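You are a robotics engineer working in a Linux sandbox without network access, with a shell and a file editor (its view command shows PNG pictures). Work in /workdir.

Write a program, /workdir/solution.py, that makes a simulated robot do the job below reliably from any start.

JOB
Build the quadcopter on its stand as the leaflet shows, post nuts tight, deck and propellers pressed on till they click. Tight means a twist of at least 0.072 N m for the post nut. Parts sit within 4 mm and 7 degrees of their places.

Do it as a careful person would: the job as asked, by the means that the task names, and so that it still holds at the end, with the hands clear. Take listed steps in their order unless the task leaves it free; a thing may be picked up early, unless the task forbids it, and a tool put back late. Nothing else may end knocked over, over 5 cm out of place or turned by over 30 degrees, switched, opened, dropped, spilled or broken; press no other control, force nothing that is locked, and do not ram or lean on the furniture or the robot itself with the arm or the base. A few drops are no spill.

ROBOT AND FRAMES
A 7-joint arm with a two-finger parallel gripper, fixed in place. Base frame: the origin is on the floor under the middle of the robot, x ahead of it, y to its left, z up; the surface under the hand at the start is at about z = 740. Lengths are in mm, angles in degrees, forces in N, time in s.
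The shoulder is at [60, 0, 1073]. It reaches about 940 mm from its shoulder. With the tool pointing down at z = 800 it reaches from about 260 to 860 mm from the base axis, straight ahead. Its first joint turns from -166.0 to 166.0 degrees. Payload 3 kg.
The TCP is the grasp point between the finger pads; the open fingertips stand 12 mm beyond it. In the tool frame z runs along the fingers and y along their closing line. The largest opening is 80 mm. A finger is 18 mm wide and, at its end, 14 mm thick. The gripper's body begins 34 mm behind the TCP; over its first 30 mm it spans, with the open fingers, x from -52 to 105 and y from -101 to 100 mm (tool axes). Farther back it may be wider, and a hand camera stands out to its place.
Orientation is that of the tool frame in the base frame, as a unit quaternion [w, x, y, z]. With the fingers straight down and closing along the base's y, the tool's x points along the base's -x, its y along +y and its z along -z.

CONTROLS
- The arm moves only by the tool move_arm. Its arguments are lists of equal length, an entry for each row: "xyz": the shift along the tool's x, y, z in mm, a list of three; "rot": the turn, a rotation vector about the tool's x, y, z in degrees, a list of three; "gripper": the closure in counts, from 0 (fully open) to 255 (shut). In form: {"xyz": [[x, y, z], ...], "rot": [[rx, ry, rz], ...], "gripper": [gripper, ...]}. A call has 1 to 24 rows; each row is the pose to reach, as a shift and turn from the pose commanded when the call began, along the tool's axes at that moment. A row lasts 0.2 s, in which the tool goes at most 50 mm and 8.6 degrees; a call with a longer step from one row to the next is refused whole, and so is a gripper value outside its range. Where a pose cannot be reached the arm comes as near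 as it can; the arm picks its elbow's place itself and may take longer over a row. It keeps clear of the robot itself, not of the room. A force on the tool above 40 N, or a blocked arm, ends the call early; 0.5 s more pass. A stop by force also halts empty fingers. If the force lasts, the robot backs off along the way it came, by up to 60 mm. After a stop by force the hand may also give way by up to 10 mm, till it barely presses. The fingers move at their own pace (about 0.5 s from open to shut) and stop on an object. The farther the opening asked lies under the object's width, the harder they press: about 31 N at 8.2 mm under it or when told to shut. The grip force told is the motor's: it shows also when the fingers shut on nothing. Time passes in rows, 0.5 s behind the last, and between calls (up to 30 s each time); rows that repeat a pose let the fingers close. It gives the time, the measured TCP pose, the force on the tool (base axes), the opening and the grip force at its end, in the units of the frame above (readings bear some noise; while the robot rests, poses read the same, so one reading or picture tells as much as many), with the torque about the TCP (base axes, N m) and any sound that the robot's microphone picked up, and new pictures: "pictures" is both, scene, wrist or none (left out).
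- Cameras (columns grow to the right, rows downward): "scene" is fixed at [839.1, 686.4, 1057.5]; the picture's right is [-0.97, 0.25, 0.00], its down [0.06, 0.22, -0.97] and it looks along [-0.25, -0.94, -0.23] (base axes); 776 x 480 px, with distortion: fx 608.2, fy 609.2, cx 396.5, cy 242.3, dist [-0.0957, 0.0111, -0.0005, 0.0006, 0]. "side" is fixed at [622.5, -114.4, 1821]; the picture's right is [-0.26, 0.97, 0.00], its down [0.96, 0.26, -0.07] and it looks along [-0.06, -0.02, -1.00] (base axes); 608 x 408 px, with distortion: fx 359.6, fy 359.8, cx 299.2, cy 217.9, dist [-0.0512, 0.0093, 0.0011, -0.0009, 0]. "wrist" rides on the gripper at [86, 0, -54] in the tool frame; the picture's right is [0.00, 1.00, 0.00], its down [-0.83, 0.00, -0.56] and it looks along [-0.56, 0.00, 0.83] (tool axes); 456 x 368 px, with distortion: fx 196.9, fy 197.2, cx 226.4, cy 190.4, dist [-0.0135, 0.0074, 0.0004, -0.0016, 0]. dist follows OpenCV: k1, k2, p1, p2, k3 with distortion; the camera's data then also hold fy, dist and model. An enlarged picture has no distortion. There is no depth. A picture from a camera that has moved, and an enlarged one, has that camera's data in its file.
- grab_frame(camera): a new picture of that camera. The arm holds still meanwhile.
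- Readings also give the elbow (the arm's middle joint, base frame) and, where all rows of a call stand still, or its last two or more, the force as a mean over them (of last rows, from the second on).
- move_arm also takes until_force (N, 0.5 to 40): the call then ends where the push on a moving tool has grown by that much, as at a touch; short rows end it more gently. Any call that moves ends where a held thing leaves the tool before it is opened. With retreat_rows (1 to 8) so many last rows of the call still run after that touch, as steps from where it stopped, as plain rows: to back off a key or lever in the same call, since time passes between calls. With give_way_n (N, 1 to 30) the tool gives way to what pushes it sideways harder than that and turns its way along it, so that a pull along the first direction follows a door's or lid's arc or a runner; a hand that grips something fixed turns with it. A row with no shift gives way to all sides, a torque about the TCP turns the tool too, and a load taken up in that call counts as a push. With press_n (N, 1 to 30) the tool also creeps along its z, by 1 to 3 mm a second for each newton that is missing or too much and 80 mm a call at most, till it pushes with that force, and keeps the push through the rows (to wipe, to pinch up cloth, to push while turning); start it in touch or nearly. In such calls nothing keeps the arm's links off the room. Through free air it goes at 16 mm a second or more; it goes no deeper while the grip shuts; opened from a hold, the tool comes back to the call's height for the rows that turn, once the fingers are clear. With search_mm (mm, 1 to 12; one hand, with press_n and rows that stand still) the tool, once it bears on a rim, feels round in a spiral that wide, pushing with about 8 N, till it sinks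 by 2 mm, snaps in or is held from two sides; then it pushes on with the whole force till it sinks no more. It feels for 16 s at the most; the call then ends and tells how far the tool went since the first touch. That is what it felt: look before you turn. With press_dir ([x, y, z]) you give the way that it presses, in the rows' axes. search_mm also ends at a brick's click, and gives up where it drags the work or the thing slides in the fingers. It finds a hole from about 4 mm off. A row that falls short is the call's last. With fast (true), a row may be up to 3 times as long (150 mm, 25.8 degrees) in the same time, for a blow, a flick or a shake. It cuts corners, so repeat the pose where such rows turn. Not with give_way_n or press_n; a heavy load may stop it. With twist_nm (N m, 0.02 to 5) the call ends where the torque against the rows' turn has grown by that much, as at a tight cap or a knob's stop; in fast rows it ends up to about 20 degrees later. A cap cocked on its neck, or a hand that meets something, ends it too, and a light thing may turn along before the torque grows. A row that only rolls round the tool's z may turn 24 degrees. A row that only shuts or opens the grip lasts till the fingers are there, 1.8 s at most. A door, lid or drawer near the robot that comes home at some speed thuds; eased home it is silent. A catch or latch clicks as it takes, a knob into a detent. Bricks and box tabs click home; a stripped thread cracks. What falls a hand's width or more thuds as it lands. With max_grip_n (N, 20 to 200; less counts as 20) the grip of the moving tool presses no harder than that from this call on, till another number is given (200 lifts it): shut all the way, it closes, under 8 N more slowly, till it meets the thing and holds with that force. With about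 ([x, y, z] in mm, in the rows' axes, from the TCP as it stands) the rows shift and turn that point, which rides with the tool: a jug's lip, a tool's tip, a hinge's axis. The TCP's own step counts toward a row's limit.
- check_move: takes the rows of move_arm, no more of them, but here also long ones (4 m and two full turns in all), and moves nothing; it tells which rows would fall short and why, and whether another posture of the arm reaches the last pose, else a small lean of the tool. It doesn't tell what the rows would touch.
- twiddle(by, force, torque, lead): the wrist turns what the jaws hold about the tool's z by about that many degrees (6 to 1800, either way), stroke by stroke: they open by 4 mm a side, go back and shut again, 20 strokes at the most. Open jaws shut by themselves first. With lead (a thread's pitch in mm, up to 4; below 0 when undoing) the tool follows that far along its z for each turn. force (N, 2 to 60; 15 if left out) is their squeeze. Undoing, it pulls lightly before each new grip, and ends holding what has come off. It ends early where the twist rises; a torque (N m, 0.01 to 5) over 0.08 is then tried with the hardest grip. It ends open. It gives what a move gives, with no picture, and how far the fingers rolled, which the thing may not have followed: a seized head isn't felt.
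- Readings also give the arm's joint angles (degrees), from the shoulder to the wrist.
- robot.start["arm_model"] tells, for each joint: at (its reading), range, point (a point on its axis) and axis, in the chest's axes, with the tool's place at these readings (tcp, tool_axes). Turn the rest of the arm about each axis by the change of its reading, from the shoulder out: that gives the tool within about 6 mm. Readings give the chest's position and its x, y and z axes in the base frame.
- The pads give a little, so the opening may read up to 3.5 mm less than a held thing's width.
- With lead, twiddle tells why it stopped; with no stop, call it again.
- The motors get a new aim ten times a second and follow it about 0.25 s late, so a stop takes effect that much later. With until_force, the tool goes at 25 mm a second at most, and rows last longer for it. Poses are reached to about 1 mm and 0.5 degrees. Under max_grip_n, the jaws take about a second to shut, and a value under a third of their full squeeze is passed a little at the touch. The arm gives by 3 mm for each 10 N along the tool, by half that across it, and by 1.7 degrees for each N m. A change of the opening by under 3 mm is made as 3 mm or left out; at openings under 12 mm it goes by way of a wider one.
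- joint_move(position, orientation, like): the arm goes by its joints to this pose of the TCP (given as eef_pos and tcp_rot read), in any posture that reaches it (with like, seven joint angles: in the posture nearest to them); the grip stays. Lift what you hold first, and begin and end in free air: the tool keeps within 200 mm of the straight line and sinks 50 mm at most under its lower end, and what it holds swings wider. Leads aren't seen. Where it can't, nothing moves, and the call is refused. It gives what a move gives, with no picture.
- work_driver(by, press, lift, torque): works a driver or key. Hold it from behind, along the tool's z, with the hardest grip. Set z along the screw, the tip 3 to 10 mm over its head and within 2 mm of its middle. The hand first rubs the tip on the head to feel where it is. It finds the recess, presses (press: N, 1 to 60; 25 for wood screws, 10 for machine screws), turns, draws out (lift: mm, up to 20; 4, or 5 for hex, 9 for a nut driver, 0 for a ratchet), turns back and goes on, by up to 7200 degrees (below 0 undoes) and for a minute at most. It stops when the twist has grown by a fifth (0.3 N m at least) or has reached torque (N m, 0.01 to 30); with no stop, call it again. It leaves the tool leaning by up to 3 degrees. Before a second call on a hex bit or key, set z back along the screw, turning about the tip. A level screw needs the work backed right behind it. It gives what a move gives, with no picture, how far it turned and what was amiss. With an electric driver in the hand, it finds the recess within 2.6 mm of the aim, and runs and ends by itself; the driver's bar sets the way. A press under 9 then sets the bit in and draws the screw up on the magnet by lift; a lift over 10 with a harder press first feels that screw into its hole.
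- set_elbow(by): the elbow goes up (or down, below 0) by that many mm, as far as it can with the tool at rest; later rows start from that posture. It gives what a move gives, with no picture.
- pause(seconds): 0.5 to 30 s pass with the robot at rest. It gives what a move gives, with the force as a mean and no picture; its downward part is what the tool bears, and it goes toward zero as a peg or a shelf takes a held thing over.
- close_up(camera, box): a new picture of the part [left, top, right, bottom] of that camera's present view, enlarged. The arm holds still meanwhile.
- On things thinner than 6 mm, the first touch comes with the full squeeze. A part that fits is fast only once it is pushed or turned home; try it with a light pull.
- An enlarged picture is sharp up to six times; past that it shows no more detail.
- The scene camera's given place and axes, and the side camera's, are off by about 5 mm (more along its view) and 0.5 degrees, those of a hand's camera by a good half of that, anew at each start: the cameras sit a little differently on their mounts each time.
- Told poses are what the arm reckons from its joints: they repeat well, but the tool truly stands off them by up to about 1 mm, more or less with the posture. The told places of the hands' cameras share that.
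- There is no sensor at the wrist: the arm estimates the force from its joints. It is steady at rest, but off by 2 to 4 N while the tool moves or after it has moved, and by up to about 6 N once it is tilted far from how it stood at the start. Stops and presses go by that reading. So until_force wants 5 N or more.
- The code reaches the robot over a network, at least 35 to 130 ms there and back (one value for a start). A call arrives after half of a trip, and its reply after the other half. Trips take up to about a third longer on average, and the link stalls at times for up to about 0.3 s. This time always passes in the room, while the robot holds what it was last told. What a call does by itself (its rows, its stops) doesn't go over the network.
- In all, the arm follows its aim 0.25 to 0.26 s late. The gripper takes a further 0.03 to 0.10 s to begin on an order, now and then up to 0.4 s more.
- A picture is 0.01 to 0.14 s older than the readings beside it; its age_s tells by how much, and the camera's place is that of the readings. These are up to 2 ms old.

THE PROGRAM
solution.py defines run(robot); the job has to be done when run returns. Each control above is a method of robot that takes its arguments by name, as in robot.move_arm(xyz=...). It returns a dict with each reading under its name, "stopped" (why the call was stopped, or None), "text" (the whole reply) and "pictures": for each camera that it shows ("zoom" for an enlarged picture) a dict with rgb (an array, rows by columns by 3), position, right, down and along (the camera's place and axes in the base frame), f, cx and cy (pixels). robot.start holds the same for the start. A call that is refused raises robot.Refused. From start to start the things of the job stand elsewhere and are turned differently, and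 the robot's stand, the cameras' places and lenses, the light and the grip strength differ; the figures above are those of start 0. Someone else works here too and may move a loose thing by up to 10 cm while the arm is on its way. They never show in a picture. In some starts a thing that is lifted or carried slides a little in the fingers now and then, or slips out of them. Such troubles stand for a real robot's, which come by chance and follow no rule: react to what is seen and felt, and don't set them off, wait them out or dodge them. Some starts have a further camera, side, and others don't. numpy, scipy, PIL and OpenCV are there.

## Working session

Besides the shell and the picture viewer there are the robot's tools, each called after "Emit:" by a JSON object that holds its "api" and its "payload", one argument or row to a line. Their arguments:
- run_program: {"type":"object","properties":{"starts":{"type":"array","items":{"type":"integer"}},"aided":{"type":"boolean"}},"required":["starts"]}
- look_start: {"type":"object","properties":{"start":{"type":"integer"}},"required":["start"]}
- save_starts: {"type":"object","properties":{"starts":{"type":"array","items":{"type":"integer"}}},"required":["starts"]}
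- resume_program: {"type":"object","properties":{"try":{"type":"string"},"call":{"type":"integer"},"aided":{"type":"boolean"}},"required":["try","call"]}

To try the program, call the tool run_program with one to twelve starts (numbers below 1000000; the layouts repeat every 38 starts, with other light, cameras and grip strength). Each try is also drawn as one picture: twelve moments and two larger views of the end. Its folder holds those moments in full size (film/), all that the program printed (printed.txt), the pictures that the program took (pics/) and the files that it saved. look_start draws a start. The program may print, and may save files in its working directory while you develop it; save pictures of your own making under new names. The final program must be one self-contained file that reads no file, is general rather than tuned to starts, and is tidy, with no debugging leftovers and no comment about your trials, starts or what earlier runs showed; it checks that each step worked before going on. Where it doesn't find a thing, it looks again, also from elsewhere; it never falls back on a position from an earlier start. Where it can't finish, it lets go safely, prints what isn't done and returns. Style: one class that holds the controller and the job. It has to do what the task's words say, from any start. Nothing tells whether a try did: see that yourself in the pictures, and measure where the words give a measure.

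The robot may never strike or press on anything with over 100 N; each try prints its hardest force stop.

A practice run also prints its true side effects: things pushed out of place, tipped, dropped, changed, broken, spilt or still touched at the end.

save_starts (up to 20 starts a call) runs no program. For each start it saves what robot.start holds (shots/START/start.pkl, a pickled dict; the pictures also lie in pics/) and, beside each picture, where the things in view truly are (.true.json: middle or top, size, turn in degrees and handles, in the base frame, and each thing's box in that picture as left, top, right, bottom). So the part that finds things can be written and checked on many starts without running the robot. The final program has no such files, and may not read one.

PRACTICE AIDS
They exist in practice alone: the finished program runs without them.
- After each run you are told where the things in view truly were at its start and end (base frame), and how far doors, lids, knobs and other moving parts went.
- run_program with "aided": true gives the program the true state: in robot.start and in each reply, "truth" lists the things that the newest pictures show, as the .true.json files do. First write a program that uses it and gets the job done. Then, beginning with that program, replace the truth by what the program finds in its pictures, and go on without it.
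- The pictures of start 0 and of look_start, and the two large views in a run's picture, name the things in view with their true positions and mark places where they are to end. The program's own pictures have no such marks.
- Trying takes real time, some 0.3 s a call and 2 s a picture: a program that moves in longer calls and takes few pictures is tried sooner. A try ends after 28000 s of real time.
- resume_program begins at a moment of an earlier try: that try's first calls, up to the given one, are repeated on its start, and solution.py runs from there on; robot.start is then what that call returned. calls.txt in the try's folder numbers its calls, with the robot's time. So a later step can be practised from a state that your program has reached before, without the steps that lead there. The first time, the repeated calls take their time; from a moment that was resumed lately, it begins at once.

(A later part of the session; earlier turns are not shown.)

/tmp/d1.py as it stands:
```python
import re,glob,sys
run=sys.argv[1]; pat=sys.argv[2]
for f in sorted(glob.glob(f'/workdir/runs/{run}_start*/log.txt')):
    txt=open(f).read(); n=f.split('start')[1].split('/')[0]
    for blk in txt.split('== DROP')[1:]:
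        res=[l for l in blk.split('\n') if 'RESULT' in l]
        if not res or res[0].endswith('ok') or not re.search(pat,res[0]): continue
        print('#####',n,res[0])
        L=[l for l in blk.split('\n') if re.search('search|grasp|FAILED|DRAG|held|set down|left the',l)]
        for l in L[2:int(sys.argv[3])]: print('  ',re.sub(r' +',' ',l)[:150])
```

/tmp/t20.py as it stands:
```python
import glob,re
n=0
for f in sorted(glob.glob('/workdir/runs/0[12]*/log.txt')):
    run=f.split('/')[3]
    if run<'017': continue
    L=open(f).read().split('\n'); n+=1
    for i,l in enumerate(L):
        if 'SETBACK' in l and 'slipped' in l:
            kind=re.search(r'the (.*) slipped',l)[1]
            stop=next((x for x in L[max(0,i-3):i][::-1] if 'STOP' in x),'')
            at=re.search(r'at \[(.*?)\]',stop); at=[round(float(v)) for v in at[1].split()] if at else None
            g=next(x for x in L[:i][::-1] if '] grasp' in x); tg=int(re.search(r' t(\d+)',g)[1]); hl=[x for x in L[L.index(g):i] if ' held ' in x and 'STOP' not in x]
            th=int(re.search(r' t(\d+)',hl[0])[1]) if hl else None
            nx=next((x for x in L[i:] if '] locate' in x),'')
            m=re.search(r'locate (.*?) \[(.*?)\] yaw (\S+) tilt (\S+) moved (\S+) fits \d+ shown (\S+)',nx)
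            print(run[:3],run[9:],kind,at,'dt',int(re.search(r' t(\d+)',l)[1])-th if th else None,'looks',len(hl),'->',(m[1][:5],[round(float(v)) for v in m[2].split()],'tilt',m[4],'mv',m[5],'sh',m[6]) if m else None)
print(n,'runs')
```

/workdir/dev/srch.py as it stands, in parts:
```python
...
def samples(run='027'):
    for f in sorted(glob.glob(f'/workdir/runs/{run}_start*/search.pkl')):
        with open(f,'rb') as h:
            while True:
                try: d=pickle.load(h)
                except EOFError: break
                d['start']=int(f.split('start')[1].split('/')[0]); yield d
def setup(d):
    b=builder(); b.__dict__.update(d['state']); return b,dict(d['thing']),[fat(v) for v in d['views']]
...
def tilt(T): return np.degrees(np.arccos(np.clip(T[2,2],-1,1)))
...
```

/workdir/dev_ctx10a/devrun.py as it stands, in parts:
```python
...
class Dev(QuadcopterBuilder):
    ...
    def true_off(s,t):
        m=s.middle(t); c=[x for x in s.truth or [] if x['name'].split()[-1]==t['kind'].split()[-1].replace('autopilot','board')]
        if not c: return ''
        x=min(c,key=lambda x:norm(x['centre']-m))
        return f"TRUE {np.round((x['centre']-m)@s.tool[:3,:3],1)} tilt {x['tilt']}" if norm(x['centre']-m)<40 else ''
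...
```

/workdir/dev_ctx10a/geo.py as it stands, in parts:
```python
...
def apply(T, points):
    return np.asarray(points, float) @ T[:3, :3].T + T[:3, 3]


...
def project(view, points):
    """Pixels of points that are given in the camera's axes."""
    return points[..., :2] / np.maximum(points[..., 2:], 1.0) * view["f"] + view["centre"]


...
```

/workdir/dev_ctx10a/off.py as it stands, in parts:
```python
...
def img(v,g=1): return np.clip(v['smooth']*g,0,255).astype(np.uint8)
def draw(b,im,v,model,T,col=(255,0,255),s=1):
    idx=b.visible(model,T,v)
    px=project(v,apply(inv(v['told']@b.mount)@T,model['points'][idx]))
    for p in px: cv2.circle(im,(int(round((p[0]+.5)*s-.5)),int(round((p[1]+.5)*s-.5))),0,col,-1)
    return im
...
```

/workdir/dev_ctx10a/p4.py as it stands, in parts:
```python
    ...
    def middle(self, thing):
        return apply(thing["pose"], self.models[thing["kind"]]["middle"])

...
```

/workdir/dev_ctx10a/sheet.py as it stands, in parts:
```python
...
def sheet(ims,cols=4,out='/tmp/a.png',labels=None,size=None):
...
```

View /tmp/a.png

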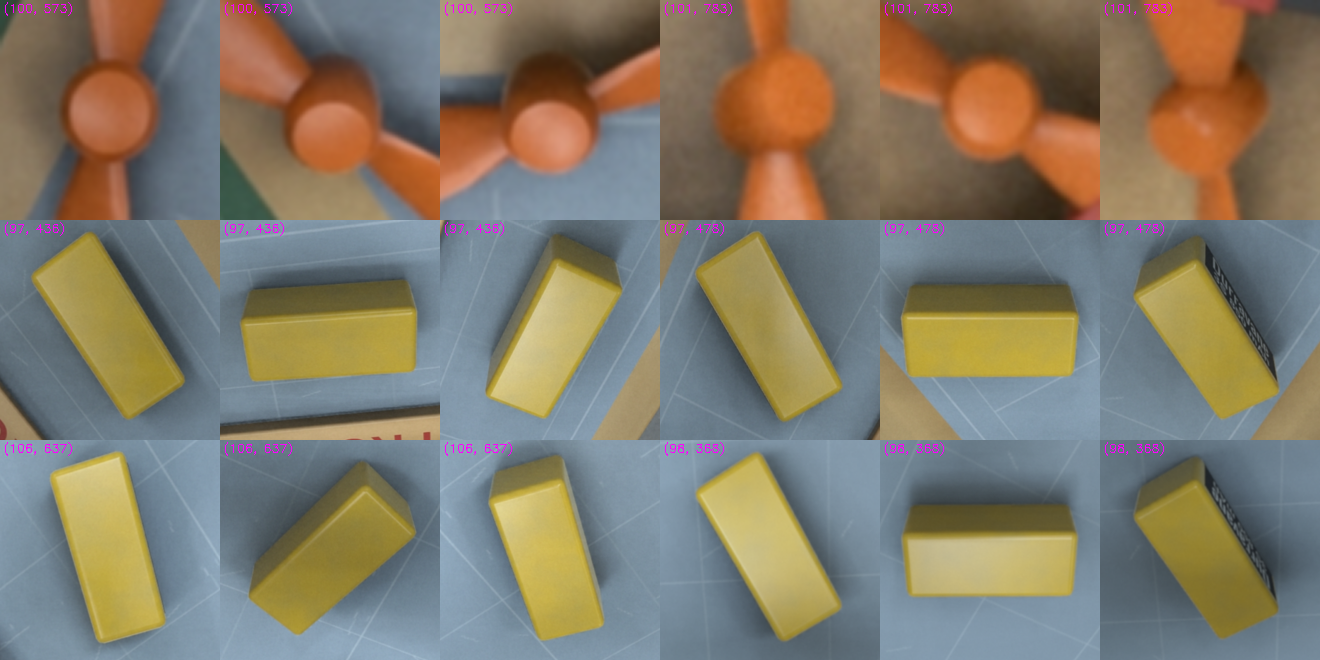

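```bash
cd /workdir; cat > /tmp/d3.py <<'E'
from srch import *
S={(d['start'],d['n']):d for d in samples()}
ims=[]
def crop(k,half,i):
    d=S[k]; b,t,vs=setup(d); v=vs[i]; m=b.middle({**t,'pose':d['found'][0]}); L=apply(inv(v['told']@b.mount),m); p=project(v,L); s=half*v['f']/L[2]
    im=img(v,b.gains).copy()
    im=cv2.getRectSubPix(im,(int(2*s),int(2*s)),tuple(map(float,p))); im=cv2.resize(im,(220,220),interpolation=cv2.INTER_CUBIC); cv2.putText(im,str(k),(3,12),0,.4,(255,0,255),1); return im
ap=[k for k,d in S.items() if d['thing']['kind']=='autopilot' and d['radius']<100 and tilt(d['found'][0])>150]
print(ap)
for k,h in (((100,612),16),((99,368),16),((99,524),16),(ap[0],45),((101,423),25),((103,597),45)):
    ims+=[crop(k,h,i) for i in range(3)]
sheet(ims,6)
E
dev/py /tmp/d3.py;  python3 /tmp/d1.py 027 'orange|white' 30 | grep -v " 135 shown" | cut -c1-135
```

```text
[(101, 548), (101, 591), (101, 633), (101, 674), (101, 716), (106, 946), (106, 972), (106, 1022), (106, 1066), (106, 1110), (97, 297), (97, 340), (97, 380), (99, 686), (99, 713), (99, 758), (99, 799), (99, 841)]
##### 102 [296 t476] RESULT orange /b 90*>X fingers have no room at th
   [295 t471] search orange propeller 76 shown 0.73 up [-0.25 -0.97 0. ] 4s TRUE [ 0.7 -0.1 -0.9] tilt 90
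   [295 t471] FAILED the fingers have no room at the orange propeller
##### 105 [518 t775] RESULT orange /b 159*>169*>179>57>85>
   [370 t496] search orange propeller 76 shown 0.96 up [ 0.21 0.28 -0.94] 4s TRUE [-0.2 1.1 -1. ] tilt 160
   [370 t496] DRAG orange propeller [-31.14 -38.77 27.87] yaw -43.5 tilt 20.7 tool [-30.93 -36.38 44.01] yaw -133.5 tilt 0.0
   [396 t548] search orange propeller 76 shown 0.96 up [-0.19 -0.02 -0.98] 5s TRUE [ 0.4 -0.7 -1.1] tilt 169
   [396 t548] grasp orange propeller grip [ 2.85 -0. -1.63] yaw 180 lean 15 w 14 o 24.000000000000114
   [409 t572] held orange propeller w 13.3 d [-0.97 1.09 3.21] dp [ 0.75 -0.16 -1.97] fits 43 shown 0.95 o040 TRUE [-0.1 1. -1.1] tilt 
   [419 t587] held orange propeller w 13.3 d [-0.06 -0.08 0.24] dp [-0.03 -0.04 0.06] fits 1 shown 0.89 o041 TRUE [-0.7 1.3 -1.2] tilt 
   [423 t596] set down orange propeller [ 160. -196. 0.] yaw 105.8 tilt 0.0
   [442 t626] search orange propeller 76 shown 0.97 up [-0. 0.01 -1. ] 5s TRUE [ 0.3 -0.7 -0.8] tilt 180
   [442 t626] grasp orange propeller grip [-6.5 0. -2.26] yaw -0 lean 30 w 14 o 24
   [454 t646] held orange propeller w 13.1 d [-0.21 0.09 -0.04] dp [ 0.13 -0.18 0.04] fits 1 shown 0.99 o043 TRUE [ 0.3 0.8 -0.6] tilt 
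   [463 t661] held orange propeller w 13.1 d [ 0.02 -0.03 -0.03] dp [-0.1 0.02 0.05] fits 1 shown 0.94 o044 TRUE [-0.9 0.2 -0.7] tilt 1
   [466 t669] set down orange propeller [-160. 268. 0.] yaw -79.6 tilt 0.0
   [484 t697] search orange propeller 76 shown 0.75 up [ 0.04 -0.84 0.55] 4s TRUE [-0.3 -0.1 -1. ] tilt 56
   [484 t697] DRAG orange propeller [-164.3 243.41 5.85] yaw 96.5 tilt 56.9 tool [-169.87 242.3 31.56] yaw -173.5 tilt 0.0
   [510 t750] search orange propeller 76 shown 0.66 up [-0.01 -1. 0.1 ] 5s TRUE [ 0.5 -0.4 -1.4] tilt 85
   [510 t750] DRAG orange propeller [-177.57 248.12 6.5 ] yaw 105.7 tilt 84.5 tool [-184.2 246.8 28.15] yaw -164.2 tilt 0.0
##### 106 [562 t859] RESULT orange /m 95>97>94>96>83>
   [450 t624] search orange propeller 76 shown 0.68 up [ 0.01 -1. -0.09] 5s TRUE [-1. -0.9 0.3] tilt 97
   [450 t624] DRAG orange propeller [ 86.58 220.61 7.58] yaw 0.5 tilt 84.8 tool [ 86.05 213.92 27.97] yaw 91.2 tilt 0.2
   [476 t677] search orange propeller 76 shown 0.7 up [ 0. -0.99 -0.12] 5s TRUE [-0.9 0.6 0. ] tilt 97
   [476 t677] DRAG orange propeller [109.1 218.89 7.52] yaw -2.9 tilt 83.5 tool [108.56 212.21 28.25] yaw 102.7 tilt 0.2
   [501 t729] search orange propeller 76 shown 0.72 up [ 0.01 -1. -0.08] 5s TRUE [-0.9 0.4 -0. ] tilt 97
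   [501 t729] DRAG orange propeller [130.26 221.88 7.21] yaw 5.5 tilt 85.7 tool [129.73 215.18 27.7 ] yaw 111.1 tilt 0.2
   [527 t781] search orange propeller 76 shown 0.68 up [ 0.01 -0.99 -0.1 ] 5s TRUE [-1.1 -0.3 -0.1] tilt 97
   [527 t781] DRAG orange propeller [149.64 227.17 7.33] yaw 1.5 tilt 84.1 tool [149.08 220.49 28.13] yaw 92.1 tilt 0.2
   [553 t834] search orange propeller 76 shown 0.66 up [-0.01 -0.99 0.12] 4s TRUE [0.4 0.6 0.1] tilt 97
   [553 t834] DRAG orange propeller [169.59 213.17 6.06] yaw 0.1 tilt 83.4 tool [170.11 219.95 27.85] yaw -119.3 tilt 0.2
##### 98 [401 t605] RESULT orange /b X orange propeller slipped o
   [398 t601] STOP: stopped in row 3: the held thing left the tool; the commanded pose is now the measured one F [ 0.3 -3.1 0.8] w 0.0 
   [399 t602] FAILED the orange propeller slipped out of the fingers
##### 98 [453 t688] RESULT white p/b X white propeller is not whe
   [452 t683] search white propeller 76 shown 0.0 up [0.02 1. 0. ] 5s TRUE [-1. -1.8 0.1] tilt 90
   [452 t683] FAILED the white propeller is not where it was
##### 99 [480 t770] RESULT orange /b 180*>180*>179*>173>134>
   [368 t516] search orange propeller 76 shown 0.91 up [-0. 0. -1.] 5s TRUE [ 0.3 0.1 -0.4] tilt 180
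   [368 t516] DRAG orange propeller [-36.85 62.77 21.54] yaw -137.6 tilt 0.1 tool [-36.85 62.8 35.24] yaw 177.4 tilt 0.1
   [394 t572] search orange propeller 76 shown 0.88 up [ 0. 0.01 -1. ] 4s TRUE [ 0.7 -0.5 -0.5] tilt 180
   [394 t572] DRAG orange propeller [-19.24 82.47 21.39] yaw 46.2 tilt 0.5 tool [-19.29 82.53 35.09] yaw 136.2 tilt 0.1
   [420 t630] search orange propeller 76 shown 0.96 up [-0. 0.02 -1. ] 4s TRUE [ 0.4 -0.6 -0.9] tilt 180
   [420 t630] DRAG orange propeller [-5.43 97.92 20.97] yaw -133.2 tilt 1.0 tool [-5.34 97.88 34.67] yaw 136.8 tilt 0.1
   [446 t686] search orange propeller 76 shown 0.95 up [-0.11 -0.04 -0.99] 5s TRUE [-0.1 -0.2 -1.2] tilt 174
   [446 t686] DRAG orange propeller [ 7.09 117.81 13.51] yaw -136.2 tilt 6.7 tool [ 6.38 117.54 28.26] yaw 133.8 tilt 0.1
   [472 t743] search orange propeller 76 shown 0.77 up [ 0.11 -0.72 -0.69] 4s TRUE [ 0.2 -1.4 -0.5] tilt 137
   [472 t743] DRAG orange propeller [ 12.52 137.31 12.15] yaw 45.9 tilt 46.5 tool [ 15.25 133.24 30.97] yaw 120.7 tilt 0.1
```

View /tmp/a.png

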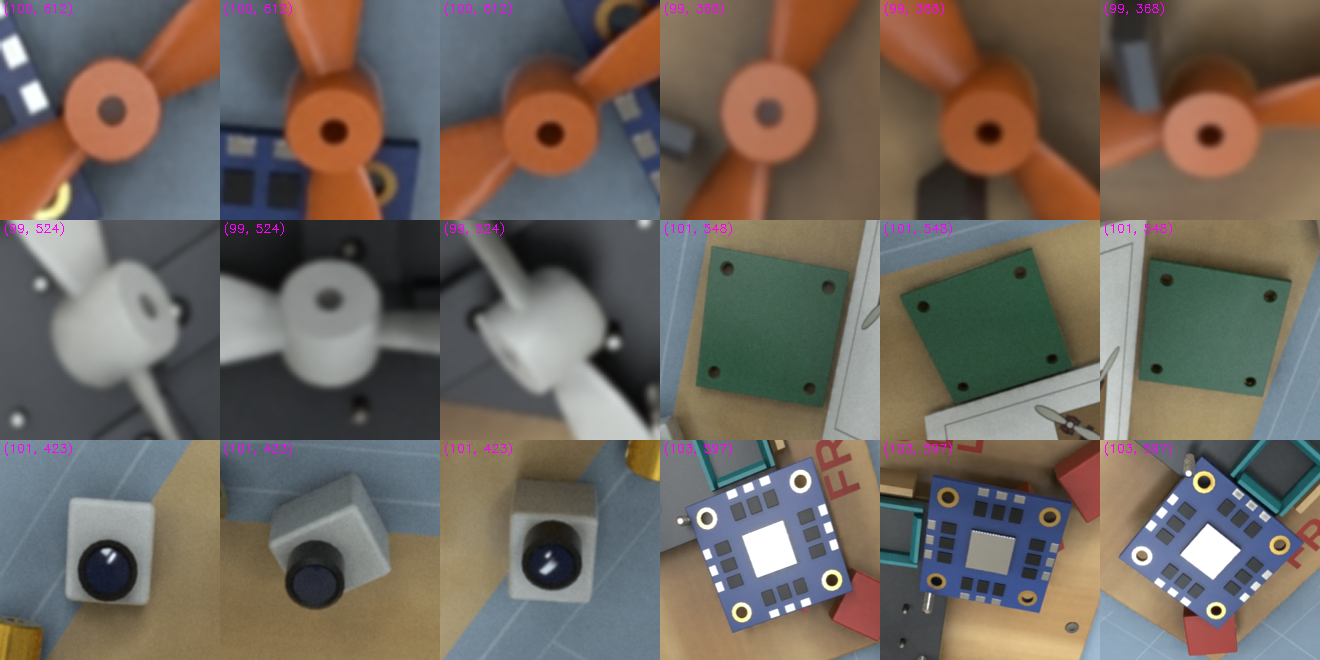

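```bash
cd /workdir; python3 /tmp/d1.py 027 'lying|red arm|black a|power|autopil/b 0|deck|plate' 12 | cut -c1-150; grep -A14 "DROP lying" runs/027_start104/log.txt | cut -c1-150 | head -12;  grep -A14 "DROP battery" runs/027_start96/log.txt | cut -c1-150 | head -8; dev/py /tmp/t20.py 2>/dev/null | awk '{print $0}' | cut -c1-110 | head -40
```

```text
##### 100 [474 t662] RESULT power b/m X power board is not where i
   [464 t639] search power board 135 shown 0.97 up [ 0.01 -0. 1. ] 5s TRUE [-1.1 -0.7 -0.1] tilt 0
   [473 t655] search power board 50 shown 0.0 up [0.01 0. 1. ] 5s TRUE [-0. -1.4 -0.3] tilt 0
   [473 t655] FAILED the power board is not where it was
##### 100 [746 t1088] RESULT deck/m X deck is not where it was
   [736 t1067] search deck 135 shown 0.0 up [-0.02 -0.97 0.26] 4s 
   [745 t1083] search deck 55 shown 0.0 up [-0.43 0.28 -0.86] 4s 
   [745 t1083] FAILED the deck is not where it was
##### 102 [247 t400] RESULT plate/m X plate is not where it was
   [237 t373] search plate 135 shown 0.0 up [ 0.02 0.43 -0.9 ] 6s 
   [246 t392] search plate 81 shown 0.0 up [-0.25 -0.03 -0.97] 7s 
   [246 t392] FAILED the plate is not where it was
##### 102 [404 t649] RESULT power b/b 22*>X fingers did not get the po
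   [381 t606] search power board 135 shown 0.9 up [-0. -0.38 0.93] 4s TRUE [-0.4 -0.7 -0.9] tilt 22
   [390 t623] search power board 50 shown 0.94 up [ 0.38 -0. 0.93] 5s TRUE [-0. -0.7 -0.7] tilt 22
   [390 t623] grasp power board grip [-1.12 0.57 14.12] yaw -24 lean 15 w 53.9 o 70.02042283606903
   [402 t646] FAILED the fingers did not get the power board
##### 103 [162 t243] RESULT red arm/m 135>X fingers met something besi
   [140 t199] search red arm 135 shown 0.88 up [ 0.16 -0.72 -0.67] 4s TRUE [-1.1 0.1 -1.1] tilt 133
   [149 t216] search red arm 75 shown 0.82 up [ 0.15 -0.7 -0.7 ] 4s TRUE [ 0.5 -0.9 -0.7] tilt 133
   [149 t216] grasp red arm grip [ 54.9 -11. 15. ] yaw 90 lean 90 w 27.2 o 37.20000000000027
   [160 t240] FAILED the fingers met something beside the red arm
##### 103 [598 t944] RESULT power b/b X power board is not where i
   [588 t922] search power board 135 shown 0.91 up [-0.06 -0.07 1. ] 4s TRUE [-0.6 -0.9 -0.1] tilt 5
   [597 t939] search power board 50 shown 0.0 up [-0.06 -0.07 1. ] 4s TRUE [ 0.7 -0.9 -0.1] tilt 5
   [597 t939] FAILED the power board is not where it was
##### 104 [510 t777] RESULT lying n/b X lying nut has moved
##### 106 [356 t479] RESULT lying n/b X lying nut is not where it 
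   [346 t459] search nut 135 shown 0.0 up [0.95 0.25 0.18] 3s 
   [355 t474] search nut 29 shown 0.0 up [ 0.54 0.84 -0. ] 4s 
   [355 t474] FAILED the lying nut is not where it was
##### 106 [589 t896] RESULT power b/m X power board slipped out of
   [586 t892] STOP: the held thing left the tool; the commanded pose is now the measured one F [-1.6 -0.6 -0.1] w 0.0 at [-56.42 -97.71 129.57] yaw 13
   [587 t894] FAILED the power board slipped out of the fingers
##### 107 [794 t1210] RESULT autopil/b 0*>X fingers have no room at th
   [784 t1186] search autopilot 135 shown 0.91 up [0. 0. 1.] 5s TRUE [ 0.8 0.1 -0.5] tilt 0
   [793 t1204] search autopilot 50 shown 0.81 up [-0. 0. 1.] 5s TRUE [ 0.1 0.6 -0.1] tilt 0
   [793 t1204] FAILED the fingers have no room at the autopilot
##### 98 [188 t264] RESULT black a/b X black arm slipped out of t
   [185 t260] STOP: stopped in row 3: the held thing left the tool; the commanded pose is now the measured one F [-1. -1.7 0.3] w 0.0 at [ -26.36 -175
   [186 t261] FAILED the black arm slipped out of the fingers
[497 t759] == DROP lying nut build
[504 t769] locate lying nut [-147.87  148.15   -0.66] yaw -166.6 tilt 0.1 moved 1.2 fits 19 shown 0.81 o043
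[504 t769] grasp lying nut grip [-0.   0.  13.5] yaw -0 lean 0 w 14 o 24.000000000000227
[508 t774] FAILED the lying nut has moved
[508 t774] SAVE back508 cpu 90
[510 t777] RESULT lying n/b X lying nut has moved
[510 t777] == DROP battery mat
[516 t784] locate battery [-139.68  381.3     0.05] yaw 158.0 tilt 0.1 moved 2.2 fits 11 shown 0.85 o044
[516 t784] grasp battery grip [-10.    0.   25.6] yaw -0 lean 0 w 26.2 o 36.200000000000045
[525 t797]   descend left -1.15 err [-0.08 -0.05  1.15 -0.11 -0.02 -0.1 ] F [-0.9 -1.8 -0.6]
[528 t800]   held battery w 25.5 d [-0.05  0.1  -0.15] dp [ 0.05 -0.03  0.06] fits 1 shown 0.80 o045 TRUE [-0.2 -0.6 -0.2] tilt 0
[550 t831]   search battery 135 shown 0.94 up [-0.   -0.01  1.  ] 4s TRUE [ 0.9  1.  -0.4] tilt 0
[572 t910] == DROP battery build
[581 t922] locate battery [-262.88  275.73   -0.16] yaw 34.2 tilt 0.2 moved 1.4 fits 4 shown 0.99 o041
[581 t922] grasp battery grip [ 0.  -0.  25.6] yaw 180 lean 0 w 26.2 o 36.20000000000027
[585 t926] FAILED the battery has moved
[585 t926] SAVE back585 cpu 122
[587 t929] RESULT battery/b X battery has moved
[587 t929] == DROP deck build
[593 t935] locate deck [-125.79  345.69   -0.15] yaw -15.4 tilt 0.2 moved 2.2 fits 3 shown 0.93 o042
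017 1 nut [131, -180, 66] dt 4 looks 1 -> ('lying', [129, -170, 0], 'tilt', '0.0', 'mv', '23.1', 'sh', '0.77')
017 1 orange propeller [117, -87, 172] dt 7 looks 1 -> ('white', [-141, 190, 0], 'tilt', '0.0', 'mv', '0.7', '
017 1 white propeller [-141, 188, 61] dt 3 looks 1 -> ('white', [-140, 191, 0], 'tilt', '0.0', 'mv', '1.7', 's
017 12 plate [-62, -215, 55] dt 3 looks 1 -> ('plate', [-64, -217, 7], 'tilt', '5.3', 'mv', '6.0', 'sh', '0.85
017 13 lying nut None dt 7 looks 1 -> ('lying', [29, -193, -1], 'tilt', '0.0', 'mv', '4.9', 'sh', '0.84')
018 24 plate [-74, -66, 76] dt 7 looks 1 -> ('plate', [-126, -75, 4], 'tilt', '9.0', 'mv', '54.3', 'sh', '0.89
018 24 plate [-32, -180, 56] dt 4 looks 1 -> ('plate', [-30, -179, 0], 'tilt', '0.0', 'mv', '2.4', 'sh', '0.88
018 52 red arm [147, -174, 58] dt 3 looks 1 -> ('red a', [39, -255, 1], 'tilt', '0.2', 'mv', '1.5', 'sh', '0.8
020 43 red arm [114, -68, 69] dt 5 looks 1 -> ('red a', [45, -155, 1], 'tilt', '0.0', 'mv', '2.5', 'sh', '0.87
020 44 autopilot [-55, 203, 74] dt 5 looks 1 -> ('autop', [-57, 214, 6], 'tilt', '10.8', 'mv', '13.0', 'sh', '
020 45 red arm [-68, -341, 110] dt 4 looks 1 -> ('red a', [-121, -344, 0], 'tilt', '0.1', 'mv', '0.0', 'sh', '
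024 27 battery [-133, 248, 69] dt 3 looks 1 -> ('batte', [-132, 246, 0], 'tilt', '0.4', 'mv', '2.6', 'sh', '1.
024 50 orange propeller [49, 263, 68] dt 5 looks 1 -> ('orang', [57, 267, -1], 'tilt', '0.0', 'mv', '9.2', 'sh
024 53 battery [-209, 331, 110] dt 5 looks 1 -> ('batte', [-209, 331, 0], 'tilt', '0.1', 'mv', '0.5', 'sh', '0
024 56 plate [-8, -102, 68] dt 6 looks 1 -> ('plate', [-6, -110, 7], 'tilt', '5.5', 'mv', '11.0', 'sh', '0.81'
024 56 red arm [23, -63, 91] dt 6 looks 1 -> ('red a', [27, -93, 0], 'tilt', '0.1', 'mv', '31.6', 'sh', '0.42'
024 56 red arm [13, -275, 60] dt 3 looks 1 -> ('red a', [27, -88, 11], 'tilt', '11.3', 'mv', '1.1', 'sh', '0.8
024 56 battery [-182, 275, 69] dt 3 looks 1 -> ('batte', [-181, 272, -1], 'tilt', '0.1', 'mv', '3.4', 'sh', '1
024 57 plate [-162, -150, 69] dt 5 looks 1 -> ('plate', [-162, -151, 0], 'tilt', '0.1', 'mv', '2.2', 'sh', '0.
026 62 plate [-127, -128, 65] dt 5 looks 1 -> ('plate', [-132, -144, 0], 'tilt', '0.7', 'mv', '17.1', 'sh', '0
026 62 plate [-102, -100, 80] dt 7 looks 1 -> ('plate', [-134, -100, 4], 'tilt', '5.7', 'mv', '33.2', 'sh', '0
026 62 black arm [-63, -135, 87] dt 6 looks 1 -> ('black', [-49, -121, 0], 'tilt', '0.2', 'mv', '19.7', 'sh', 
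026 64 plate [-212, -272, 57] dt 3 looks 1 -> ('plate', [-212, -279, 0], 'tilt', '0.0', 'mv', '4.6', 'sh', '0.
026 79 plate [-42, -92, 76] dt 7 looks 1 -> ('plate', [-42, -114, 6], 'tilt', '6.1', 'mv', '23.2', 'sh', '0.92
026 79 black arm [140, -242, 51] dt 11 looks 2 -> ('black', [88, -245, 0], 'tilt', '0.1', 'mv', '1.0', 'sh', '
026 79 nut [44, -197, 57] dt 15 looks 2 -> ('lying', [31, -211, -1], 'tilt', '0.1', 'mv', '30.2', 'sh', '0.82'
026 79 lying nut [44, -191, 59] dt 6 looks 1 -> ('lying', [58, -195, 0], 'tilt', '0.1', 'mv', '11.6', 'sh', '0
026 83 lying nut [-121, 15, 52] dt 3 looks 1 -> ('lying', [-113, 11, -1], 'tilt', '0.1', 'mv', '1.7', 'sh', '0
026 84 red arm [41, -42, 97] dt 7 looks 1 -> ('red a', [28, -34, 0], 'tilt', '0.2', 'mv', '14.9', 'sh', '0.32'
026 86 nut [-61, -161, 62] dt 8 looks 1 -> ('lying', [-39, -161, -1], 'tilt', '0.2', 'mv', '30.3', 'sh', '0.83
026 93 battery [-222, 242, 141] dt 5 looks 1 -> ('batte', [-227, 252, 0], 'tilt', '0.1', 'mv', '11.9', 'sh', '
027 100 red arm [147, -158, 60] dt 2 looks 1 -> ('red a', [147, -146, 1], 'tilt', '0.3', 'mv', '11.1', 'sh', '
027 104 plate [-91, -95, 75] dt 8 looks 1 -> ('plate', [-113, -109, 12], 'tilt', '19.6', 'mv', '30.9', 'sh', '
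027 107 black arm [-36, -12, 89] dt 4 looks 1 -> ('black', [-5, -49, 32], 'tilt', '38.5', 'mv', '53.1', 'sh', 
72 runs
```

```bash
cd /workdir; cat > /tmp/d4.py <<'E'
from srch import *
S={(d['start'],d['n']):d for d in samples()}
ims=[]
for k,idx in (((106,346),(0,1,2)),((102,295),(0,)),((107,793),(0,)),((103,149),(1,)),((102,390),(0,)),((100,516),(0,))):
    d=S[k]; b,t,vs=setup(d)
    for i in idx: ims.append(cv2.resize(draw(b,img(vs[i],b.gains).copy(),vs[i],b.models[t['kind']],d['found'][0],(0,255,0)),None,fx=.75,fy=.75,interpolation=cv2.INTER_AREA))
sheet(ims,4)
E
dev/py /tmp/d4.py
```

```text
(no output)
```

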